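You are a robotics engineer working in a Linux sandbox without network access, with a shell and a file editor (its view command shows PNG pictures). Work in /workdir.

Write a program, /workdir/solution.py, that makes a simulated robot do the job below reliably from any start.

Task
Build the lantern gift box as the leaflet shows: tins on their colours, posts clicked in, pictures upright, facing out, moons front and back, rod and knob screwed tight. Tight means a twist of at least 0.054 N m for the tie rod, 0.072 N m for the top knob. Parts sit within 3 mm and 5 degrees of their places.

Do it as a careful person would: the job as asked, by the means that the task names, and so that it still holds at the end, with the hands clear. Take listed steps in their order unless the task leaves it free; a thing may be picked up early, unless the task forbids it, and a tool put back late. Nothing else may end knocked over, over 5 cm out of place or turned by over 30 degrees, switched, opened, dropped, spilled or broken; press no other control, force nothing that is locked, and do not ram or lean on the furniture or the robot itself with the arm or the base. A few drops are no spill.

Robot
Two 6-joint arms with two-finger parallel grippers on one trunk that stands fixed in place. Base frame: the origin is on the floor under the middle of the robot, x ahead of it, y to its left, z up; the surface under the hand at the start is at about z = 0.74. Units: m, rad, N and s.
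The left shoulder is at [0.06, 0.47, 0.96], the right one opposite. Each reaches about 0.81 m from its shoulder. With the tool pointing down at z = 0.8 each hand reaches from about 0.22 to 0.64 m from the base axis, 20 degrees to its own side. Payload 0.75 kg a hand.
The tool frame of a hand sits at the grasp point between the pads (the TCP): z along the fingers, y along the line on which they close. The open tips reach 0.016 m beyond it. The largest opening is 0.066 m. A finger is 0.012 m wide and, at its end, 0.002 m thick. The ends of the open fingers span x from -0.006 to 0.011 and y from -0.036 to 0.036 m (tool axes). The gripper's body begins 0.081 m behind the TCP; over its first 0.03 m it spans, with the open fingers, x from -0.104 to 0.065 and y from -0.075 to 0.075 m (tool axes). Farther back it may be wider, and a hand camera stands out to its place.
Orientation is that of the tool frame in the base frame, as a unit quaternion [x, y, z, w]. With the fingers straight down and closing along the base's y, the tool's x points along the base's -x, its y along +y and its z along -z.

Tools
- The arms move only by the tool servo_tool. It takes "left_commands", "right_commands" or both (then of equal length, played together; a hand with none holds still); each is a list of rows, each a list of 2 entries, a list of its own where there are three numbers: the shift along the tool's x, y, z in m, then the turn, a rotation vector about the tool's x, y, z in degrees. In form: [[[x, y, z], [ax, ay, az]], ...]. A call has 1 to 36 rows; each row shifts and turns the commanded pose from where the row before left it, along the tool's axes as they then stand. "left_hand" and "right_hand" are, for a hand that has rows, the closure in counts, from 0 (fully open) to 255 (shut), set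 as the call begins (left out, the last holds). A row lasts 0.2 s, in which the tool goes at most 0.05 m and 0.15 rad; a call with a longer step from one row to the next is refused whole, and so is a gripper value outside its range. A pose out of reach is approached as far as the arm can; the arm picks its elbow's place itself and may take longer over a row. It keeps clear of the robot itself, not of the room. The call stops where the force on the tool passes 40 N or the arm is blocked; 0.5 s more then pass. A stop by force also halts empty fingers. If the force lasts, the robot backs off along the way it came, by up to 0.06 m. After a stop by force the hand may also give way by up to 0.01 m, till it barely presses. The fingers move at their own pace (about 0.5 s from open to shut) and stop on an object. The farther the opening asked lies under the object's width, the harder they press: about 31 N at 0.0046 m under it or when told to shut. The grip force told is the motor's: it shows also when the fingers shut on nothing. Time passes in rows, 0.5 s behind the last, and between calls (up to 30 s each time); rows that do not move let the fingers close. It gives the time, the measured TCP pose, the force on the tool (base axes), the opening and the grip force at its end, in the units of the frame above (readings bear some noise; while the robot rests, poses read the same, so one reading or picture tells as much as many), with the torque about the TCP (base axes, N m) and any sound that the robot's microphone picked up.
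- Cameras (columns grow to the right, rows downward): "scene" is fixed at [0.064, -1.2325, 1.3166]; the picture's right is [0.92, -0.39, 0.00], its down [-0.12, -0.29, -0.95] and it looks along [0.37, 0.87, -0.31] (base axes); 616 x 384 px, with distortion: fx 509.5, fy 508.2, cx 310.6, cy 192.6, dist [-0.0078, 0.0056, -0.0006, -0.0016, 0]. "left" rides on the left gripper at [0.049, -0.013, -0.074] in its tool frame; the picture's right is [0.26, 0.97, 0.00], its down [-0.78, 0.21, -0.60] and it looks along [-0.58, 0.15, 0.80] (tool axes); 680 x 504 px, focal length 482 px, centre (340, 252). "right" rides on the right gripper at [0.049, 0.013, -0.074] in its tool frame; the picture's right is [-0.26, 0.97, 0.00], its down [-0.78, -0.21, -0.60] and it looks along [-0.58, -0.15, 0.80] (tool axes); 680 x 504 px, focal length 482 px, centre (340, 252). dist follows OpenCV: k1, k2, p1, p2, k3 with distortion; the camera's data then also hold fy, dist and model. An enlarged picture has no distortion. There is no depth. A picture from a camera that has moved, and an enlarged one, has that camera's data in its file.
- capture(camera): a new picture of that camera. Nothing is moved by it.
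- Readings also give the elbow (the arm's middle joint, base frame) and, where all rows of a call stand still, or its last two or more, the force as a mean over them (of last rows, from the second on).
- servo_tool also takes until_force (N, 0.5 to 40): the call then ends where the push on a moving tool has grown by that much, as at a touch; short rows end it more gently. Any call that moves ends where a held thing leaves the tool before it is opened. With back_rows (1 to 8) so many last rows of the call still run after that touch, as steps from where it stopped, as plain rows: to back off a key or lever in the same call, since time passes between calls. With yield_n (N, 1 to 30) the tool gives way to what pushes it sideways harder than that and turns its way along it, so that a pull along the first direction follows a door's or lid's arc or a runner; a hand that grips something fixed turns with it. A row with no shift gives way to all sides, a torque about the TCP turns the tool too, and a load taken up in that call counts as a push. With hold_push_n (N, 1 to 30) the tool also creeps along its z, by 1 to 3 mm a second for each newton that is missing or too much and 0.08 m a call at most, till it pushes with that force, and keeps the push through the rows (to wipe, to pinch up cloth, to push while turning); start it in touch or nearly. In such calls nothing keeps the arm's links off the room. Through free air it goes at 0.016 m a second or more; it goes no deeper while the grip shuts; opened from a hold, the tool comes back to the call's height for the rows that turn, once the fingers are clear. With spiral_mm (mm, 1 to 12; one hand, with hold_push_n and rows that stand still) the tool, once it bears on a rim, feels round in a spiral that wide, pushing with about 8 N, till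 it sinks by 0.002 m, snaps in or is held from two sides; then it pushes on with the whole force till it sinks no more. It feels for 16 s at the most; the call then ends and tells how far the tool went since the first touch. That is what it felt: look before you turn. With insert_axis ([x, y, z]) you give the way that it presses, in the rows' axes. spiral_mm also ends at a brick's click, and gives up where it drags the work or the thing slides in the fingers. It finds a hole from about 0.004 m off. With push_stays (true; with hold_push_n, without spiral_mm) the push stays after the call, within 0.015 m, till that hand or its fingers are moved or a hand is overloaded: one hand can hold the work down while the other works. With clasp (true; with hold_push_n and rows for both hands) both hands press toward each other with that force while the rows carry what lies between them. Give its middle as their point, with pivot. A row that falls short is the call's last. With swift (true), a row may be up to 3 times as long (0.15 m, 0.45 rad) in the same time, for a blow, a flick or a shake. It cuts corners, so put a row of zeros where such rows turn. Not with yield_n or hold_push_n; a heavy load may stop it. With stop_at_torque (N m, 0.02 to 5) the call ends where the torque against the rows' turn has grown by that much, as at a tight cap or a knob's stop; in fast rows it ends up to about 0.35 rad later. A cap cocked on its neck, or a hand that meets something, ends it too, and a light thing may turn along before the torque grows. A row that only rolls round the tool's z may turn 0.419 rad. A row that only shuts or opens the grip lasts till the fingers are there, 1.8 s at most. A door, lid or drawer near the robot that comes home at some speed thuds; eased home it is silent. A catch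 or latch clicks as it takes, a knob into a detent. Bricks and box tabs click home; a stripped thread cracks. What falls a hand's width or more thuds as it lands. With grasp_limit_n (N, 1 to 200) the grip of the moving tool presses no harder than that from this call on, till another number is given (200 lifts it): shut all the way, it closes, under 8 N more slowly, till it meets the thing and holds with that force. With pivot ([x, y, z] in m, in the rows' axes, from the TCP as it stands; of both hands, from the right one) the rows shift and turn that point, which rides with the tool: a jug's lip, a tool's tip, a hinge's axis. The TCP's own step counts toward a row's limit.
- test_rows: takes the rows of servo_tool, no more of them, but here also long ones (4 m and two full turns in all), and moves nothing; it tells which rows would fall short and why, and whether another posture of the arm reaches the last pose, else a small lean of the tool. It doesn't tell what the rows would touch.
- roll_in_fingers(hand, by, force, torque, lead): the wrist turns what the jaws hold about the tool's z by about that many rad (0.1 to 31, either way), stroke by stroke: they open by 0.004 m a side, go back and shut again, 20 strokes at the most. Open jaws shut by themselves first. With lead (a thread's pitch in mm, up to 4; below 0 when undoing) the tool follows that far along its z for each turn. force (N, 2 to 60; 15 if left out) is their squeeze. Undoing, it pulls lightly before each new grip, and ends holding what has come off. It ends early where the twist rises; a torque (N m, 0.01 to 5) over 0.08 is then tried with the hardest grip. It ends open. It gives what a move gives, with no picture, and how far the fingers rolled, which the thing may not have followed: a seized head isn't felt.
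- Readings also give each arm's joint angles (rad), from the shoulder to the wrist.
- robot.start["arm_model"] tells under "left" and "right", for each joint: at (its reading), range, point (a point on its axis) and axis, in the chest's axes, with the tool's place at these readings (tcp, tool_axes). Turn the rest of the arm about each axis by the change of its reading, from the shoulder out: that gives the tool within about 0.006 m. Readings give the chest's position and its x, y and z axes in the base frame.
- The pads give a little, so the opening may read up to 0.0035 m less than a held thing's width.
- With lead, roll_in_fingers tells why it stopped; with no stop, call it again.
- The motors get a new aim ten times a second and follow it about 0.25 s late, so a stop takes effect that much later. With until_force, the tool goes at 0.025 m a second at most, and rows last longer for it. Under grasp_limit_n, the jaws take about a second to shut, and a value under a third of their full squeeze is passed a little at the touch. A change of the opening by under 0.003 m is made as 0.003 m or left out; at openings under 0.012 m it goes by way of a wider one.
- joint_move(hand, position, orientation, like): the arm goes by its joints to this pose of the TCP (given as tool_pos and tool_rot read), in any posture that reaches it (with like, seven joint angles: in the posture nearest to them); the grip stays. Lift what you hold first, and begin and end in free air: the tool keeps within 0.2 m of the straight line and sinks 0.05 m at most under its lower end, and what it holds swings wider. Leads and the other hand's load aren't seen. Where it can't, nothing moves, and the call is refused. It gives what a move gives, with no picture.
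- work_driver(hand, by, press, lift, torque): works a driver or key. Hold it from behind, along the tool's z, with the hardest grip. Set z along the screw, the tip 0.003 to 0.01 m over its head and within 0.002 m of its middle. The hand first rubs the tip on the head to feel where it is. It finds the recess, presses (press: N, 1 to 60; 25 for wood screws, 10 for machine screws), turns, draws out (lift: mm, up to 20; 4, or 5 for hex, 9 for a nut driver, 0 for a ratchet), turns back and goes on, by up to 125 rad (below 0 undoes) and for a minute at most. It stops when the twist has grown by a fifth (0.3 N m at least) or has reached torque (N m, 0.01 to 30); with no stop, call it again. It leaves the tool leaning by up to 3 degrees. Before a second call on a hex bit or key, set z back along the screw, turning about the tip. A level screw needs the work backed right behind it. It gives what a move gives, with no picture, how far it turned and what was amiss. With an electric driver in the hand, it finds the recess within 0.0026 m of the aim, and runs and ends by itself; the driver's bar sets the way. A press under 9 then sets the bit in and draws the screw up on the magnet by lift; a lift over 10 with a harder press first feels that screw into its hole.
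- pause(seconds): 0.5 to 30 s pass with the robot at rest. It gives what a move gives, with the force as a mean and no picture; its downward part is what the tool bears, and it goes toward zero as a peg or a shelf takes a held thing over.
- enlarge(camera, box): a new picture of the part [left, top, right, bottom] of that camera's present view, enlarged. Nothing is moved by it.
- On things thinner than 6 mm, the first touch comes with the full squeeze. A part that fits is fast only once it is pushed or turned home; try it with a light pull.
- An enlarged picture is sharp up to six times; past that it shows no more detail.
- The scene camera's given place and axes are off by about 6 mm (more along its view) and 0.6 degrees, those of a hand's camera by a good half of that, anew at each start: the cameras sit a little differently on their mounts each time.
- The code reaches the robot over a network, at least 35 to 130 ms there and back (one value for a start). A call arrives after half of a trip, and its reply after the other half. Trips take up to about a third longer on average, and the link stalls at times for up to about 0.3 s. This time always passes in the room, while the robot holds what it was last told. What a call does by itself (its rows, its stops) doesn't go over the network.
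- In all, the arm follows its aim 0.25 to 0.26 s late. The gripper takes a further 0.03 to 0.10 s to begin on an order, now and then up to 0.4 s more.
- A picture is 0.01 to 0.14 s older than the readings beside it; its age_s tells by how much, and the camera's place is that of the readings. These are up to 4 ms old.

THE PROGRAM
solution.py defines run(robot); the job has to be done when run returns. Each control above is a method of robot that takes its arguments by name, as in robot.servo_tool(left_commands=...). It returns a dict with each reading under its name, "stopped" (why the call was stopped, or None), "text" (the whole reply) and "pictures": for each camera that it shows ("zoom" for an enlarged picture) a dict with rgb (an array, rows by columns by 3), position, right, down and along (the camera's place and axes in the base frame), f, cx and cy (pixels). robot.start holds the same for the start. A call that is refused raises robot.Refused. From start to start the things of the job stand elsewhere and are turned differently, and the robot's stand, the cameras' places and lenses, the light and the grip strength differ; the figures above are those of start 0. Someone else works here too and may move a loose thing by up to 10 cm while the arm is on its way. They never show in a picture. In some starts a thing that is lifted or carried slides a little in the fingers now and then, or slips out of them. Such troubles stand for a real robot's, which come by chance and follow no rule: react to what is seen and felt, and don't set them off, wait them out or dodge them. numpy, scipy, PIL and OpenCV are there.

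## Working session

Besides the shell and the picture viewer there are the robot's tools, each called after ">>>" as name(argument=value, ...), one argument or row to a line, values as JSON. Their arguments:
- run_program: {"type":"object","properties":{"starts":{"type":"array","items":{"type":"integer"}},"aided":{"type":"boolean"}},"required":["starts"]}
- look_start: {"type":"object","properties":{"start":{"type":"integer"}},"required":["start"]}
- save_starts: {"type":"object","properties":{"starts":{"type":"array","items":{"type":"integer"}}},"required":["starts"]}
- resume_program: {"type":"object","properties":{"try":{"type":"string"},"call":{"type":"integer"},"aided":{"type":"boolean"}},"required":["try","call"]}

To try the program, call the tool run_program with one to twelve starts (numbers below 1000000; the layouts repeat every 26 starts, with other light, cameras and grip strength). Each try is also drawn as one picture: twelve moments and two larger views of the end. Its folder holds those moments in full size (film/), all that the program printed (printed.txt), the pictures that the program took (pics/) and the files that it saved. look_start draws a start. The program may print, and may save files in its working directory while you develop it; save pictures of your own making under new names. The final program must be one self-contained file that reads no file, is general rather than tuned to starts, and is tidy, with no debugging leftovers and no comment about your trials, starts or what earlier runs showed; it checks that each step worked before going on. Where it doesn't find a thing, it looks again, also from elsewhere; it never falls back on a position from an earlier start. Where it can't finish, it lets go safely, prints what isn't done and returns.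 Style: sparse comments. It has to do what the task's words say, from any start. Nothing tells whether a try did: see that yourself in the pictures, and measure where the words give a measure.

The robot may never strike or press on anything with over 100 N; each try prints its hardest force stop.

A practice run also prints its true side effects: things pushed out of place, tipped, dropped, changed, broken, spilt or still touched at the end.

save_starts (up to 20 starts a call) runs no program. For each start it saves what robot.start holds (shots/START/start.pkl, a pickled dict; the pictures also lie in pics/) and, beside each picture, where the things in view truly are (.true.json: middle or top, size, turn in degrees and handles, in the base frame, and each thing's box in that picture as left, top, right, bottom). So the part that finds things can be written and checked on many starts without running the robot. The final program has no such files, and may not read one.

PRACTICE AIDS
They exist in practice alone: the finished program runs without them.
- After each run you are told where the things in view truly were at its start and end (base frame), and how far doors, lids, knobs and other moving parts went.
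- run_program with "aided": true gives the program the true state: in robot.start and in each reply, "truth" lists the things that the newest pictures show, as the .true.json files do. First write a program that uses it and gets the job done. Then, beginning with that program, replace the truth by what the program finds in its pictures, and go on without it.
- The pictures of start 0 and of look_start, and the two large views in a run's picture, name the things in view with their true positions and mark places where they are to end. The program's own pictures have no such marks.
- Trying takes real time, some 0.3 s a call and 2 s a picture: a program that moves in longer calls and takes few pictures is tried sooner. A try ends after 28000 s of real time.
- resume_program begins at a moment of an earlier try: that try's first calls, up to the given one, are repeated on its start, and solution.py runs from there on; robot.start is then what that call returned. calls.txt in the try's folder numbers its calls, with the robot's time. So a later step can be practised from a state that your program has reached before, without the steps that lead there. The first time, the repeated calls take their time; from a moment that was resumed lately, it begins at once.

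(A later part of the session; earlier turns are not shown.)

```bash
cd /workdir && cat src/b_vision.py
```

```text
# ---------------------------------------------------------------- edge models

# Colour contrasts: weights on R, G, B whose sum is higher inside an edge than outside.
ANY = np.zeros(3)
RED = np.array([0.7, -0.7, 0.0])
GOLD = np.array([0.0, 0.7, -0.7])
WARM = np.array([0.7, 0.0, -0.7])
BRIGHT = np.full(3, 0.58)
DARK = -BRIGHT
# Colours by hue, its tolerance and the least saturation.
HUES = {"red": (0, 11, 0.42), "orange": (22, 10, 0.45), "gold": (44, 13, 0.42), "green": (130, 25, 0.3),
        "purple": (275, 30, 0.22), "blue": (219, 18, 0.42)}


class Shape:
    """Convex solids that hide things, and the edges and colours that show in pictures (sizes in mm)."""

    def __init__(self):
        self.solids, self.hulls, self.rows, self.lathes, self.marks = [], [], [], [], []

    def mark(self, colour, points, weight=1.0):
        """Points that show a colour or, with a negative weight, don't."""
        self.marks.append((colour, np.array(points, float) * MM, weight))
        return self

    def solid(self, points):
        points = np.asarray(points, float) * MM
        hull = ConvexHull(points)
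        self.hulls.append(hull)
        planes = np.unique(hull.equations.round(7), axis=0)
        middle = (points.min(0) + points.max(0)) / 2
        self.solids.append((planes, middle, np.linalg.norm(points - middle, axis=1).max()))
        return self

    def samples(self, P, tangent, inward, n1, n2, contrast):
        """An edge shows where just one of the faces n1 and n2 looks at the camera."""
        columns = [P * MM, unit(tangent), unit(inward), unit(n1), unit(n2), contrast]
        self.rows.append(np.hstack([np.broadcast_to(c, P.shape) for c in columns]))

    def line(self, a, b, inward, n1, n2=ANY, contrast=ANY):
        a, b = np.array(a, float), np.array(b, float)
        length = norm(b - a)
        trim = min(1.0, 0.2 * length) / length
        t = np.linspace(trim, 1 - trim, int(np.clip(length / 0.7, 4, 120)))[:, None]
        self.samples(a + t * (b - a), b - a, inward, n1, n2, contrast)

    def outline(self, corners, normal, contrast, hole=False):
        corners = np.array(corners, float)
        for a, b in zip(corners, np.roll(corners, -1, 0)):
            inward = np.cross(normal, b - a)
            inward *= np.sign(inward @ (corners.mean(0) - a)) * (-1 if hole else 1)
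            self.line(a, b, inward, normal, contrast=contrast)

    def circle(self, centre, r, contrast, hole=False, normal=EZ, rim=False):
        t = np.linspace(0, 2 * np.pi, int(np.clip(8 * r, 24, 120)), endpoint=False)
        out = np.c_[np.cos(t), np.sin(t), 0 * t]
        inward = -out - normal if rim else out if hole else -out
        self.samples(centre + r * out, np.cross(EZ, out), inward, normal, out if rim else ANY, contrast)

    def band(self, r, z0, z1):
        t = np.linspace(0, 2 * np.pi, 120, endpoint=False)
        out = np.c_[np.cos(t), np.sin(t), 0 * t]
        for z, inward in ((z0, EZ), (z1, -EZ)):
            self.samples(r * out + EZ * z, np.cross(EZ, out), inward, out, ANY, ANY)
        return self

    def box(self, lo, hi, contrast=None):
        self.solid(list(itertools.product(*zip(lo, hi))))
        if contrast is not None:
            for k, s, t in itertools.product(range(3), (0, 1), (0, 1)):
                i, j = (k + 1) % 3, (k + 2) % 3
                a, b = np.array(lo, float), np.array(hi, float)
                a[i] = b[i] = (lo, hi)[s][i]
                a[j] = b[j] = (lo, hi)[t][j]
                n1, n2 = np.eye(3)[i] * (2 * s - 1), np.eye(3)[j] * (2 * t - 1)
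                self.line(a, b, -n1 - n2, n1, n2, contrast)
        return self

    def lathe(self, profile, contrast=None):
        """A convex body of revolution about z, given as (radius, height) pairs."""
        t = np.arange(16) * np.pi / 8
        self.solid(np.vstack([np.c_[r * np.cos(t), r * np.sin(t), 0 * t + z] for r, z in profile]))
        if contrast is not None:
            self.lathes += [(np.array(a) * MM, np.array(b) * MM, contrast) for a, b in zip(profile, profile[1:])]
        return self

    def edges(self, eye):
        """Rows of point, tangent, inward direction and contrast for the edges that face the eye."""
        if len(self.rows) != 1:
            self.rows = [np.vstack(self.rows + [np.zeros((0, 18))])]
        E = self.rows[0]
        view = unit(eye - E[:, :3])
        d1, d2 = (E[:, 9:12] * view).sum(1), (E[:, 12:15] * view).sum(1)
        flat = ~E[:, 12:15].any(1)
        keep = np.where(flat, d1 > 0.12, (d1 > 0) != (d2 > 0))
        out = [np.c_[E[keep, :9], E[keep, 15:]]]
        for (r0, z0), (r1, z1), contrast in self.lathes:
            nr, nz = unit([z1 - z0, r0 - r1])
            c = (nr * r0 + nz * (z0 - eye[2])) / (nr * np.hypot(eye[0], eye[1]) + 1e-12)
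            if abs(c) < 0.98:
                length = np.hypot(r1 - r0, z1 - z0) / MM
                trim = min(1.0 / length, 0.2)
                t = np.linspace(trim, 1 - trim, int(np.clip(length / 0.7, 4, 150)))[:, None]
                for side in (-1, 1):
                    phi = np.arctan2(eye[1], eye[0]) + side * np.arccos(c)
                    radial = np.array([np.cos(phi), np.sin(phi), 0])
                    a, b = r0 * radial + z0 * EZ, r1 * radial + z1 * EZ
                    rest = np.r_[unit(b - a), -nr * radial - nz * EZ, contrast]
                    out.append(np.c_[a + t * (b - a), np.tile(rest, (len(t), 1))])
        return np.vstack(out)

    def skin(self):
        """Points all over the surface, some 8 mm apart."""
        points = []
        for hull in self.hulls:
            for a, b, c in hull.points[hull.simplices]:
                n = int(max(norm(a - b), norm(b - c), norm(c - a)) / 0.005) + 2
                u, v = (x.ravel() / (n - 1) for x in np.indices((n, n)))
                points.append((a + u[:, None] * (b - a) + v[:, None] * (c - a))[u + v < 1.001])
        points = np.vstack(points)
        thinned = points[np.unique(points // 0.008, axis=0, return_index=True)[1]]
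        return np.vstack([thinned] + [hull.points[hull.vertices] for hull in self.hulls])

    def ball(self):
        points = np.vstack([hull.points for hull in self.hulls])
        middle = (points.min(0) + points.max(0)) / 2
        return middle, np.linalg.norm(points - middle, axis=1).max()

    def gap(self, P, limit):
        """A lower bound for the distance of the points from the solids, up to a limit."""
        for planes, middle, radius in self.solids:
            near = P[((P - middle) ** 2).sum(1) < (radius + max(limit, 0)) ** 2]
            if len(near):
                limit = min(limit, (near @ planes[:, :3].T + planes[:, 3]).max(1).min())
        return limit

    def distances(self, P):
        return np.min([(P @ planes[:, :3].T + planes[:, 3]).max(1) for planes, _, _ in self.solids], 0)

    def hides(self, eye, P, margin):
        hidden = np.zeros(len(P), bool)
        D = P - eye
        length = np.linalg.norm(D, axis=1)
        D = D / length[:, None]
        for planes, middle, radius in self.solids:
            m = middle - eye
            along = np.clip(D @ m, 0, length)
            near = np.flatnonzero((m @ m - 2 * along * (D @ m) + along ** 2 < (radius + 0.004) ** 2) & ~hidden)
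            if len(near):
                slope = D[near] @ planes[:, :3].T
                slope[np.abs(slope) < 1e-9] = 1e-9
                t = (margin - planes[:, :3] @ eye - planes[:, 3]) / slope
                enter = np.where(slope < 0, t, 0.003).max(1)
                leave = np.where(slope > 0, t, np.inf).min(1)
                hidden[near] = enter < np.minimum(leave, length[near] - max(6 * margin, 0))
        return hidden


class Body:
    """A pose, relative to a parent if it has one, and what is to be seen there."""

    def __init__(self, name, shape=None, T=None, parent=None):
        self.name, self.shape, self.parent = name, shape, parent
        self.T = np.eye(4) if T is None else T

    @property
    def pose(self):
        return self.T if self.parent is None else self.parent.pose @ self.T

    @property
    def place(self):
        return self.pose[:3, 3]

    def attach(self, parent):
        pose = self.pose
        self.parent, self.T = parent, rigid(pose if parent is None else inv(parent.pose) @ pose)

    def rides_on(self, other):
        return self is other or (self.parent is not None and self.parent.rides_on(other))


class Part(Body):
    """Something to build in. Once taken, it has a grip (the tool's pose on it) and a goal (its pose on the base)."""

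    def __init__(self, name, shape, width, slot=None, rack=None):
        self.slot = None if slot is None else frame(np.array(slot) * MM)
        super().__init__(name, shape, self.slot, rack)
        self.width = width * MM
        self.grip = self.goal = self.origin = None
        self.fast, self.turned, self.drags = False, 0.0, []


class View:
    def __init__(self, picture, camera, blockers=()):
        self.camera, self.rgb, self.blockers = camera, picture["rgb"], blockers
        self.image = cv2.GaussianBlur(self.rgb.astype(np.float32), (0, 0), 0.8)
        self.f, self.centre = picture["f"], np.array([picture["cx"], picture["cy"]]) - 0.5
        self.size = np.array(self.rgb.shape[1::-1])

    def project(self, P):
        C = apply(inv(self.camera.pose), P)
        return C[..., :2] / np.maximum(C[..., 2:], 1e-4) * self.f + self.centre

    def nearness(self, P):
        """How many times larger than usual these points, and the model's flaws, show."""
        return np.clip(0.24 / np.linalg.norm(P - self.camera.place, axis=-1), 1, 4)

    def inside(self, uv, margin=4):
        return ((uv > margin) & (uv < self.size - margin)).all(-1)

    def ray(self, uv):
        uv = np.asarray(uv, float)
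        return np.concatenate([(uv - self.centre) / self.f, np.ones_like(uv[..., :1])], -1) @ self.camera.pose[:3, :3].T

    def onto(self, uv, z):
        d, eye = self.ray(uv), self.camera.place
        return eye + d * (z - eye[2]) / np.minimum(d[..., 2:], -1e-6)

    def sample(self, uv, image=None):
        uv = uv.astype(np.float32)
        return cv2.remap(self.image if image is None else image, uv[..., 0], uv[..., 1], cv2.INTER_LINEAR, borderMode=cv2.BORDER_REPLICATE)

    def tints(self):
        hue, saturation, value = cv2.cvtColor(self.image / 255, cv2.COLOR_RGB2HSV).transpose(2, 0, 1)
        tints = {name: (np.abs(wrap(hue - h, 360)) < within) & (saturation > least) & (value > 0.12)
                 for name, (h, within, least) in HUES.items()}
        tints.update(dark=value < 0.26, vivid=tints["orange"] | tints["green"] | tints["purple"])
        return {name: tint.astype(np.float32) for name, tint in tints.items()}

    def shows(self, colour, P):
        return self.sample(self.project(P)[None], self.tints[colour])[0]

    def scan(self, marks, scene, stances, places, height):
        """How well colour marks agree with the picture for each stance moved to each place; what is hidden doesn't count."""
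        rows, columns = np.mgrid[4:self.size[1]:8, 4:self.size[0]:8]
        free = self.clear(self.onto(np.c_[columns.ravel(), rows.ravel()], height), scene, margin=0.002)
        free = cv2.resize(free.reshape(rows.shape).astype(np.float32), tuple(self.size))
        free[[0, -1]] = free[:, [0, -1]] = 0
        score = np.zeros((len(stances), len(places)))
        for colour, P, weight in marks:
            vote = weight * free * cv2.GaussianBlur(2 * self.tints[colour] - 1, (0, 0), 2.5)
            for k, T in enumerate(stances):
                score[k] += self.sample(self.project(apply(T, P) + places[:, None]), vote).sum(1)
        return score / sum(abs(weight) * len(P) for _, P, weight in marks)

    def clear(self, P, scene, owner=None, margin=0.0008):
        """Which of these points lie in the picture with nothing before them."""
        free = self.inside(self.project(P))
        for body in [*self.blockers, *scene]:
            i = np.flatnonzero(free)
            if len(i) and body.shape is not None:
                back = inv(body.pose)
                free[i] = ~body.shape.hides(apply(back, self.camera.place), apply(back, P[i]),
                                            -0.00015 if body is owner else margin)
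        return free

    def edges(self, body, scene, spacing=4.0):
        """The body's visible edges: points in its own frame, outward picture normals, contrasts."""
        pose = body.pose
        E = body.shape.edges(apply(inv(pose), self.camera.place))
        P = apply(pose, E[:, :3])
        uv = self.project(P)
        tangent = unit(self.project(P + 1e-4 * E[:, 3:6] @ pose[:3, :3].T) - uv)
        normal = np.c_[-tangent[:, 1], tangent[:, 0]]
        inward = self.project(P + 1e-4 * E[:, 6:9] @ pose[:3, :3].T) - uv
        normal *= np.where((normal * inward).sum(1) > 0, -1, 1)[:, None]
        i = np.flatnonzero(self.inside(uv))
        cells = np.c_[uv[i] // spacing, np.round(normal[i] * 1.2)]
        i = i[np.unique(cells, axis=0, return_index=True)[1]] if len(i) else i
        i = i[self.clear(P[i], scene, body)]
        return E[i, :3], normal[i], E[i, 9:]

    def search(self, uv, normal, contrast, reach):
        """Offsets along the normals to the best edge within reach, and where there is one."""
        step = 0.5 if reach < 7 else 1.0
        t = np.arange(-np.ceil(reach) - 2, np.ceil(reach) + 2.01, step)
        line = uv[:, None] + t[None, :, None] * normal[:, None]
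        side = normal[:, None, ::-1] * [-1, 1]
        profile = sum(self.sample(line + s * side) for s in (-1.6, 0, 1.6)) / 3
        k = int(1 / step)
        change, t = profile[:, :-2 * k] - profile[:, 2 * k:], t[k:-k]
        g = np.where(contrast.any(1)[:, None], (change * contrast[:, None]).sum(2), np.linalg.norm(change, axis=2))
        peak = (g[:, 1:-1] >= g[:, :-2]) & (g[:, 1:-1] > g[:, 2:]) & (g[:, 1:-1] > 4.0)
        score = np.where(peak, np.sqrt(np.abs(g[:, 1:-1])) * np.exp(-0.5 * (t[1:-1] / reach) ** 2), 0)
        best, i = score.argmax(1) + 1, np.arange(len(uv))
        a, b, c = g[i, best - 1], g[i, best], g[i, best + 1]
        return t[best] + 0.5 * step * (a - c) / np.minimum(a - 2 * b + c, -1e-6), peak.any(1)

    def rate(self, bodies, scene, moves, blur):
        """How well the bodies' edges lie on the picture's after each of these moves in the room."""
        rows = [(apply(b.pose, P), n, c) for b in bodies for P, n, c in [self.edges(b, scene, 4.0)]]
        P, normal, contrast = (np.vstack(x)[::1 + sum(len(r[0]) for r in rows) // 400] for x in zip(*rows))
        if not len(P):
            return np.zeros(len(moves))
        uv = self.project(P @ moves[:, :3, :3].transpose(0, 2, 1) + moves[:, None, :3, 3])
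        soft = cv2.GaussianBlur(self.image, (0, 0), blur)
        change = self.sample(uv - 1.3 * blur * normal, soft) - self.sample(uv + 1.3 * blur * normal, soft)
        g = np.where(contrast.any(1), np.maximum((change * contrast).sum(2), 0), 0.5 * np.linalg.norm(change, axis=2))
        return (g / (g + 20)) @ balance(normal)

    def slide(self, bodies, scene, reach, rolls=(0.0,)):
        """The shift (px) and roll about the picture's middle that lay the bodies' edges best on the picture."""
        rows = [(self.project(apply(b.pose, P)), n, c) for b in bodies for P, n, c in [self.edges(b, scene, 6.0)]]
        uv, normal, contrast = (np.vstack(x) for x in zip(*rows))
        if len(uv) < 6:
            return np.zeros(2), 0.0
        k = max(2, int(np.ceil(reach / 24)))
        small = cv2.GaussianBlur(cv2.resize(self.image, None, fx=1 / k, fy=1 / k, interpolation=cv2.INTER_AREA), (0, 0), 0.9)
        r = int(np.ceil(reach / k))
        pad = r + 40
        gx, gy = (np.pad(cv2.Sobel(small, -1, *d) / 4, ((pad, pad), (pad, pad), (0, 0))) for d in ((1, 0), (0, 1)))
        pick = np.linspace(0, len(uv) - 1, min(len(uv), 350)).astype(int)
        offsets = np.arange(-r, r + 1)
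        nearness = np.exp(-0.15 * (offsets[:, None] ** 2 + offsets ** 2) / r ** 2)
        best = (-np.inf, np.zeros(2), 0.0)
        for roll in rolls:
            turn = rot(EZ * roll)[:2, :2]
            at = np.round(((uv[pick] - self.centre) @ turn.T + self.centre + 0.5) / k - 0.5).astype(int) + pad
            total = np.zeros_like(nearness)
            for (x, y), n, c in zip(at, normal[pick] @ turn.T, contrast[pick]):
                window = np.s_[y - r:y + r + 1, x - r:x + r + 1]
                change = -n[0] * gx[window] - n[1] * gy[window]
                if change.shape[:2] == total.shape:
                    g = np.maximum(change @ c, 0) if c.any() else 0.5 * np.linalg.norm(change, axis=2)
                    total += g / (g + 10)
            total *= nearness
            y, x = np.unravel_index(total.argmax(), total.shape)
            if total[y, x] > best[0]:
                best = (total[y, x], np.array([x - r, y - r], float) * k, roll)
        return best[1:]


class Loose:
    """How far a body may be off (mm and degrees along the axes of a pivot frame that rides on it)."""

    def __init__(self, body, shift, turn, pivot=None):
        self.body = body
        self.sigma = spread(shift, turn)
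        self.pivot = np.eye(4) if pivot is None else pivot
        self.start = body.T @ self.pivot

    @property
    def offset(self):
        return untwist(inv(self.start) @ self.body.T @ self.pivot)

    def undo(self):
        self.body.T = rigid(self.start @ inv(self.pivot))

    def guesses(self, views, targets, scene, shift, turn, steps=6, count=1):
        """The body's poses, of a grid around the present one, that suit the pictures best and lie well apart."""
        reach = spread(shift, turn)
        grid = np.array(list(itertools.product(*(np.linspace(-1, 1, 2 * steps + 1) if r else [0.0] for r in reach))))
        moves = np.tile(np.eye(4), (len(grid), 1, 1))
        moves[:, :3, 3] = (grid * reach)[:, :3]
        moves[:, :3, :3] = Rotation.from_rotvec((grid * reach)[:, 3:]).as_matrix()
        pivot = self.body.pose @ self.pivot
        score, poses = 1e-9, []
        for view in views:
            blur = np.clip(0.45 * reach[:3].max() / steps * view.f / norm(view.camera.place - pivot[:3, 3]), 1.2, 8)
            score = score + view.rate(targets, scene, pivot @ moves @ inv(pivot), blur)
        score = score * (1 - 0.08 * np.linalg.norm(grid, axis=1))
        for _ in range(count):
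            poses.append(rigid(self.body.T @ self.pivot @ moves[score.argmax()] @ inv(self.pivot)))
            score[np.abs(grid - grid[score.argmax()]).max(1) < 2.5 / steps] = 0
        return poses

    def hunt(self, *arguments):
        self.body.T, = self.guesses(*arguments)


def balance(normal):
    """Weights by which a few edge points of one direction count nearly as much as many of another."""
    direction = np.round(np.arctan2(*normal.T) / (np.pi / 4)).astype(int) % 8
    return 1 / (np.bincount(direction)[direction] + 8)


def best_fit(views, targets, loose, scene, starts, reaches=(8, 5, 3, 2), strict=0.35, possible=lambda: True):
    """Fits the first of the loose bodies from each of these poses and keeps the best; the first pose has the benefit of doubt."""
    fits = []
    for n, T in enumerate(starts):
        loose[0].start = T @ loose[0].pivot
        for x in loose:
            x.undo()
        fit = Fit(views, targets, loose, scene, reaches)
        fits.append((fit.worth(strict) + (0.3 if n == 0 else 0 if possible() else -np.inf), fit, [x.body.T for x in loose], loose[0].start))
    _, fit, poses, loose[0].start = max(fits, key=lambda fit: fit[0])
    for x, T in zip(loose, poses):
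        x.body.T = T
    fit.fits = best_fit.fits = [round(float(f[0]), 1) for f in fits]  #dbg
    return fit


class Fit:
    """Moves the loose bodies and cameras till the targets' edges lie on those in the views."""

    def __init__(self, views, targets, loose, scene, reaches=(8, 5, 3, 2)):
        self.loose, self.matches = loose, []
        weight = np.concatenate([1 / x.sigma for x in loose])
        self.information = np.diag(weight ** 2)
        for n, reach in enumerate(reaches):
            if n < 2 or n == len(reaches) - 1:
                found = [(v, b) + v.edges(b, scene) for v in views for b in targets]
            self.matches = []
            for view, body, P, normal, contrast in found:
                if len(P):
                    points = apply(body.pose, P)
                    uv, scale = view.project(points), view.nearness(points)
                    offset, ok = view.search(uv, normal * scale[:, None], contrast, reach)
                    goal = uv + (np.where(ok, offset, 1e4) * scale)[:, None] * normal
                    self.matches.append((view, body, P, normal, goal, scale))
            for share in (0.6, 0.35, 0.22, 0.18):
                self.improve(weight, reach * share)

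    def improve(self, weight, slack):
        H = np.diag(weight ** 2)
        g = -weight ** 2 * np.concatenate([x.offset for x in self.loose])
        for view, body, P, normal, goal, scale in self.matches:
            P = apply(body.pose, P)
            miss = ((goal - view.project(P)) * normal).sum(1)
            J = self.slope(view, body, P, normal)
            w = 1 / (1 + (miss / (slack * scale)) ** 2) ** 2 / (scale * max(1.0, 2 * slack)) ** 2
            H += J.T @ (J * w[:, None])
            g += J.T @ (w * miss)
        self.information = H
        for x, step in zip(self.loose, np.linalg.solve(H, g).reshape(-1, 6)):
            x.body.T = rigid(x.body.T @ x.pivot @ twist(step) @ inv(x.pivot))

    def slope(self, view, body, P, normal):
        camera = view.camera.pose
        C = apply(inv(camera), P)
        d = np.c_[normal, -(normal * C[:, :2]).sum(1) / C[:, 2]] * view.f / C[:, 2:]
        d, columns = d @ camera[:3, :3].T, []
        for x in self.loose:
            sign = body.rides_on(x.body) - view.camera.rides_on(x.body)
            T = x.body.pose @ x.pivot
            columns.append(sign * np.c_[d @ T[:3, :3], np.cross(P - T[:3, 3], d) @ T[:3, :3]])
        return np.hstack(columns)

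    def hits(self, bodies=None, view=None):
        """For each body in each view, which of its edge points were found in place, and their normals."""
        return [(np.abs(((goal - v.project(apply(b.pose, P))) * normal).sum(1)) < 0.9 * scale, normal)
                for v, b, P, normal, goal, scale in self.matches if (bodies is None or b in bodies) and view in (None, v)]

    def support(self, bodies=None, view=None):
        """How many edge points were found in place, and their share of those expected."""
        hits = np.concatenate([[]] + [hit for hit, _ in self.hits(bodies, view)])
        return int(hits.sum()), float(hits.sum() / max(len(hits), 1))

    def worth(self, strict):
        return sum(np.where(hit, 1, -strict) @ balance(normal) for hit, normal in self.hits())

    def covariance(self, body):
        i = 6 * [x.body for x in self.loose].index(body)
        return np.linalg.inv(self.information)[i:i + 6, i:i + 6]

    def undo(self):
        for x in self.loose:
            x.undo()
```

```bash
cd /workdir && cat tmp/wset.py; cat src/a_geom.py | sed -n 1,122p | grep -n "def \|^[A-Z]" ; sed -n '/^def aim/,/^$/p;/^def level/,/^$/p;/^def wrap/,/^$/p;/^def swing/,/^$/p' src/a_geom.py; grep -n "SAVED" runs/056_start120/log.txt | tail -2; grep -n "SAVED" runs/056_start125/log.txt | tail -1
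```

```text
# cases of watch() rebuilt from a run's log, trace and pictures
import os; os.environ['OMP_NUM_THREADS']=os.environ['OPENBLAS_NUM_THREADS']='1'
import sys,re,glob,json,pickle,time,copy
os.makedirs('/workdir/tmp/w%d'%os.getpid(),exist_ok=True); os.chdir('/workdir/tmp/w%d'%os.getpid())
exec(compile(open(os.environ.get('SOL','/workdir/solution.py')).read(),'/workdir/solution.py','exec'))
cv2.setNumThreads(1)
import builtins; builtins.CLASSES=globals()
from PIL import Image
def unp(p):
    class U(pickle.Unpickler):
        def persistent_load(s,p): return None
    return U(open(p,'rb')).load()[1]
SH={}
def shapes(job):
    for b in job.things+[job.knob]:
        if b.name not in SH:
            SH[b.name]={'post':post_shape,'rod':rod_shape,'base':base_shape,'knob':knob_shape,'tin':tin_shape,'panel':panel_shape,'rack':rack_shape,
                'large roof':lambda:roof_shape(*LARGE_ROOF),'small roof':lambda:roof_shape(*SMALL_ROOF)}[b.name]()
        b.shape=SH[b.name]
    for k in('moon','blossoms'):
        if k not in SH: SH[k]=panel_shape(k)
    for b in job.panels: b.shape=SH['moon' if b in job.moons else 'blossoms']
def part_of(job,K):
    return (job.tins+job.posts+[job.rod]+[job.panels[i] for i in (1,0,3,2)]+job.roofs+[job.knob])[K-4]
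def pic(f):
    j=json.load(open(f[:-3]+'json')); j['rgb']=np.array(Image.open(f).convert('RGB')); return j
def cases(run,names=None,every=1,only=None):
    d='/workdir/runs/'+run+'/'
    calls=[l.split()[3] for l in open(d+'calls.txt') if l[0].isdigit()]
    nums=[int(l.split()[0]) for l in open(d+'calls.txt') if l[0].isdigit()]
    files=sorted((f for f in glob.glob(d+'pics/*.png') if not os.path.basename(f).startswith('000_')),key=lambda f:int(os.path.basename(f).split('_')[0]))
    T=pickle.load(open(d+'trace.pkl','rb')); P={}; R={}; i=k=0
    for n,c in zip(nums,calls):
        if c=='capture': P[n]=files[k]; k+=1; R[n]=T[i-1][3] if i else None
        else: i+=1
    K=None; cnt=0
    for l in open(d+'log.txt'):
        w=l.split()
        if len(w)>2 and w[1]=='STEP': K=int(w[2]); job=None; dB=np.eye(4); dP=np.eye(4)
        if len(w)>2 and w[1]=='watch':
            c=int(w[0][1:-1]); m=re.findall(r'\[([^\[\]]*)\]',l)
            dB=dB@twist(np.array(m[-1].split(),float)*spread(1,1))
            dp=twist(np.array(m[-2].split(),float)*spread(1,1))
            cnt+=1
            if (names and not any(n in l.split('[')[1] for n in names)) or cnt%every or (only and c not in only): continue
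            if job is None:
                job=unp(d+f'step{K}.pkl'); B0=job.base.T.copy(); shapes(job); part=part_of(job,K)
                if os.path.exists(d+f'step{K+1}.pkl'):
                    j2=unp(d+f'step{K+1}.pkl'); part.grip,part.goal=part_of(j2,K).grip,part_of(j2,K).goal
                    if j2.rack is not None: job.rack.T=j2.rack.T
                elif part.name=='tin': part.grip=frame(EZ*.062,aim(0,5*DEG)); part.goal=frame(EZ*.016)
                elif part.name=='panel': part.grip=job.edge_grip(0,45,9); part.goal=frame(EZ*.03)
                elif part.name=='rod': part.grip=frame(EZ*.162,aim(0)); part.goal=frame(EZ*.03)
                else: job=None; continue
                if part not in job.things: job.things.append(part)
            arm=job.left if K<17 else job.right
            for a in job.arms: a.read(R[c]); a.load=None
            part.parent,part.T,arm.load=arm.hand,inv(part.grip),part
            job.base.T=B0@dB
            arm.capture=lambda keep=False,f=P[c],a=arm:View(pic(f),a.camera)
            arm.mate.capture=lambda keep=False,f=P[c-1],a=arm.mate:View(pic(f),a.camera)
            yield (run,c),job,arm,part
RUNS=[os.path.basename(r) for r in sorted(glob.glob('/workdir/runs/'+os.environ.get('RUN','050')+'_start*'))]
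10:MM = 1e-3
11:DEG = np.pi / 180
12:EX, EY, EZ = np.eye(3)
24:    def __init__(self, body, what="isn't where it was"):
31:def unit(v):
36:def norm(v):
40:def rot(v):
44:def rotvec(R):
48:def frame(p=(0, 0, 0), R=None):
56:def level(x, y, z, yaw=0.0):
60:def inv(T):
64:def apply(T, P):
68:def twist(x):
72:def untwist(T):
76:def rigid(T):
80:def shifted(T, d):
84:def yaw_of(T):
88:def wrap(a, period=2 * np.pi):
92:def angle(a, b):
96:def swing(a, b):
101:def turn_about(axis, a, b):
106:def adjoint(T):
112:def spread(shift, turn):
116:def aim(heading, tilt=0.0, roll=0.0):
121:def blend(A, B, s):
def level(x, y, z, yaw=0.0):
    return frame((x, y, z), rot(EZ * yaw))

def wrap(a, period=2 * np.pi):
    return (a + period / 2) % period - period / 2

def swing(a, b):
    """The least rotation that takes direction a to b."""
    return rot(unit(np.cross(a, b)) * angle(a, b))

def aim(heading, tilt=0.0, roll=0.0):
    """Tool axes: fingers down, then tilted out toward the heading, then rolled."""
    return rot(EZ * heading) @ rot(-EY * tilt) @ np.diag([-1.0, 1.0, -1.0]) @ rot(EZ * roll)

81:[60] SAVED step4 real 102
101:[85] SAVED step5 real 145
181:[189] SAVED step7 real 320
```

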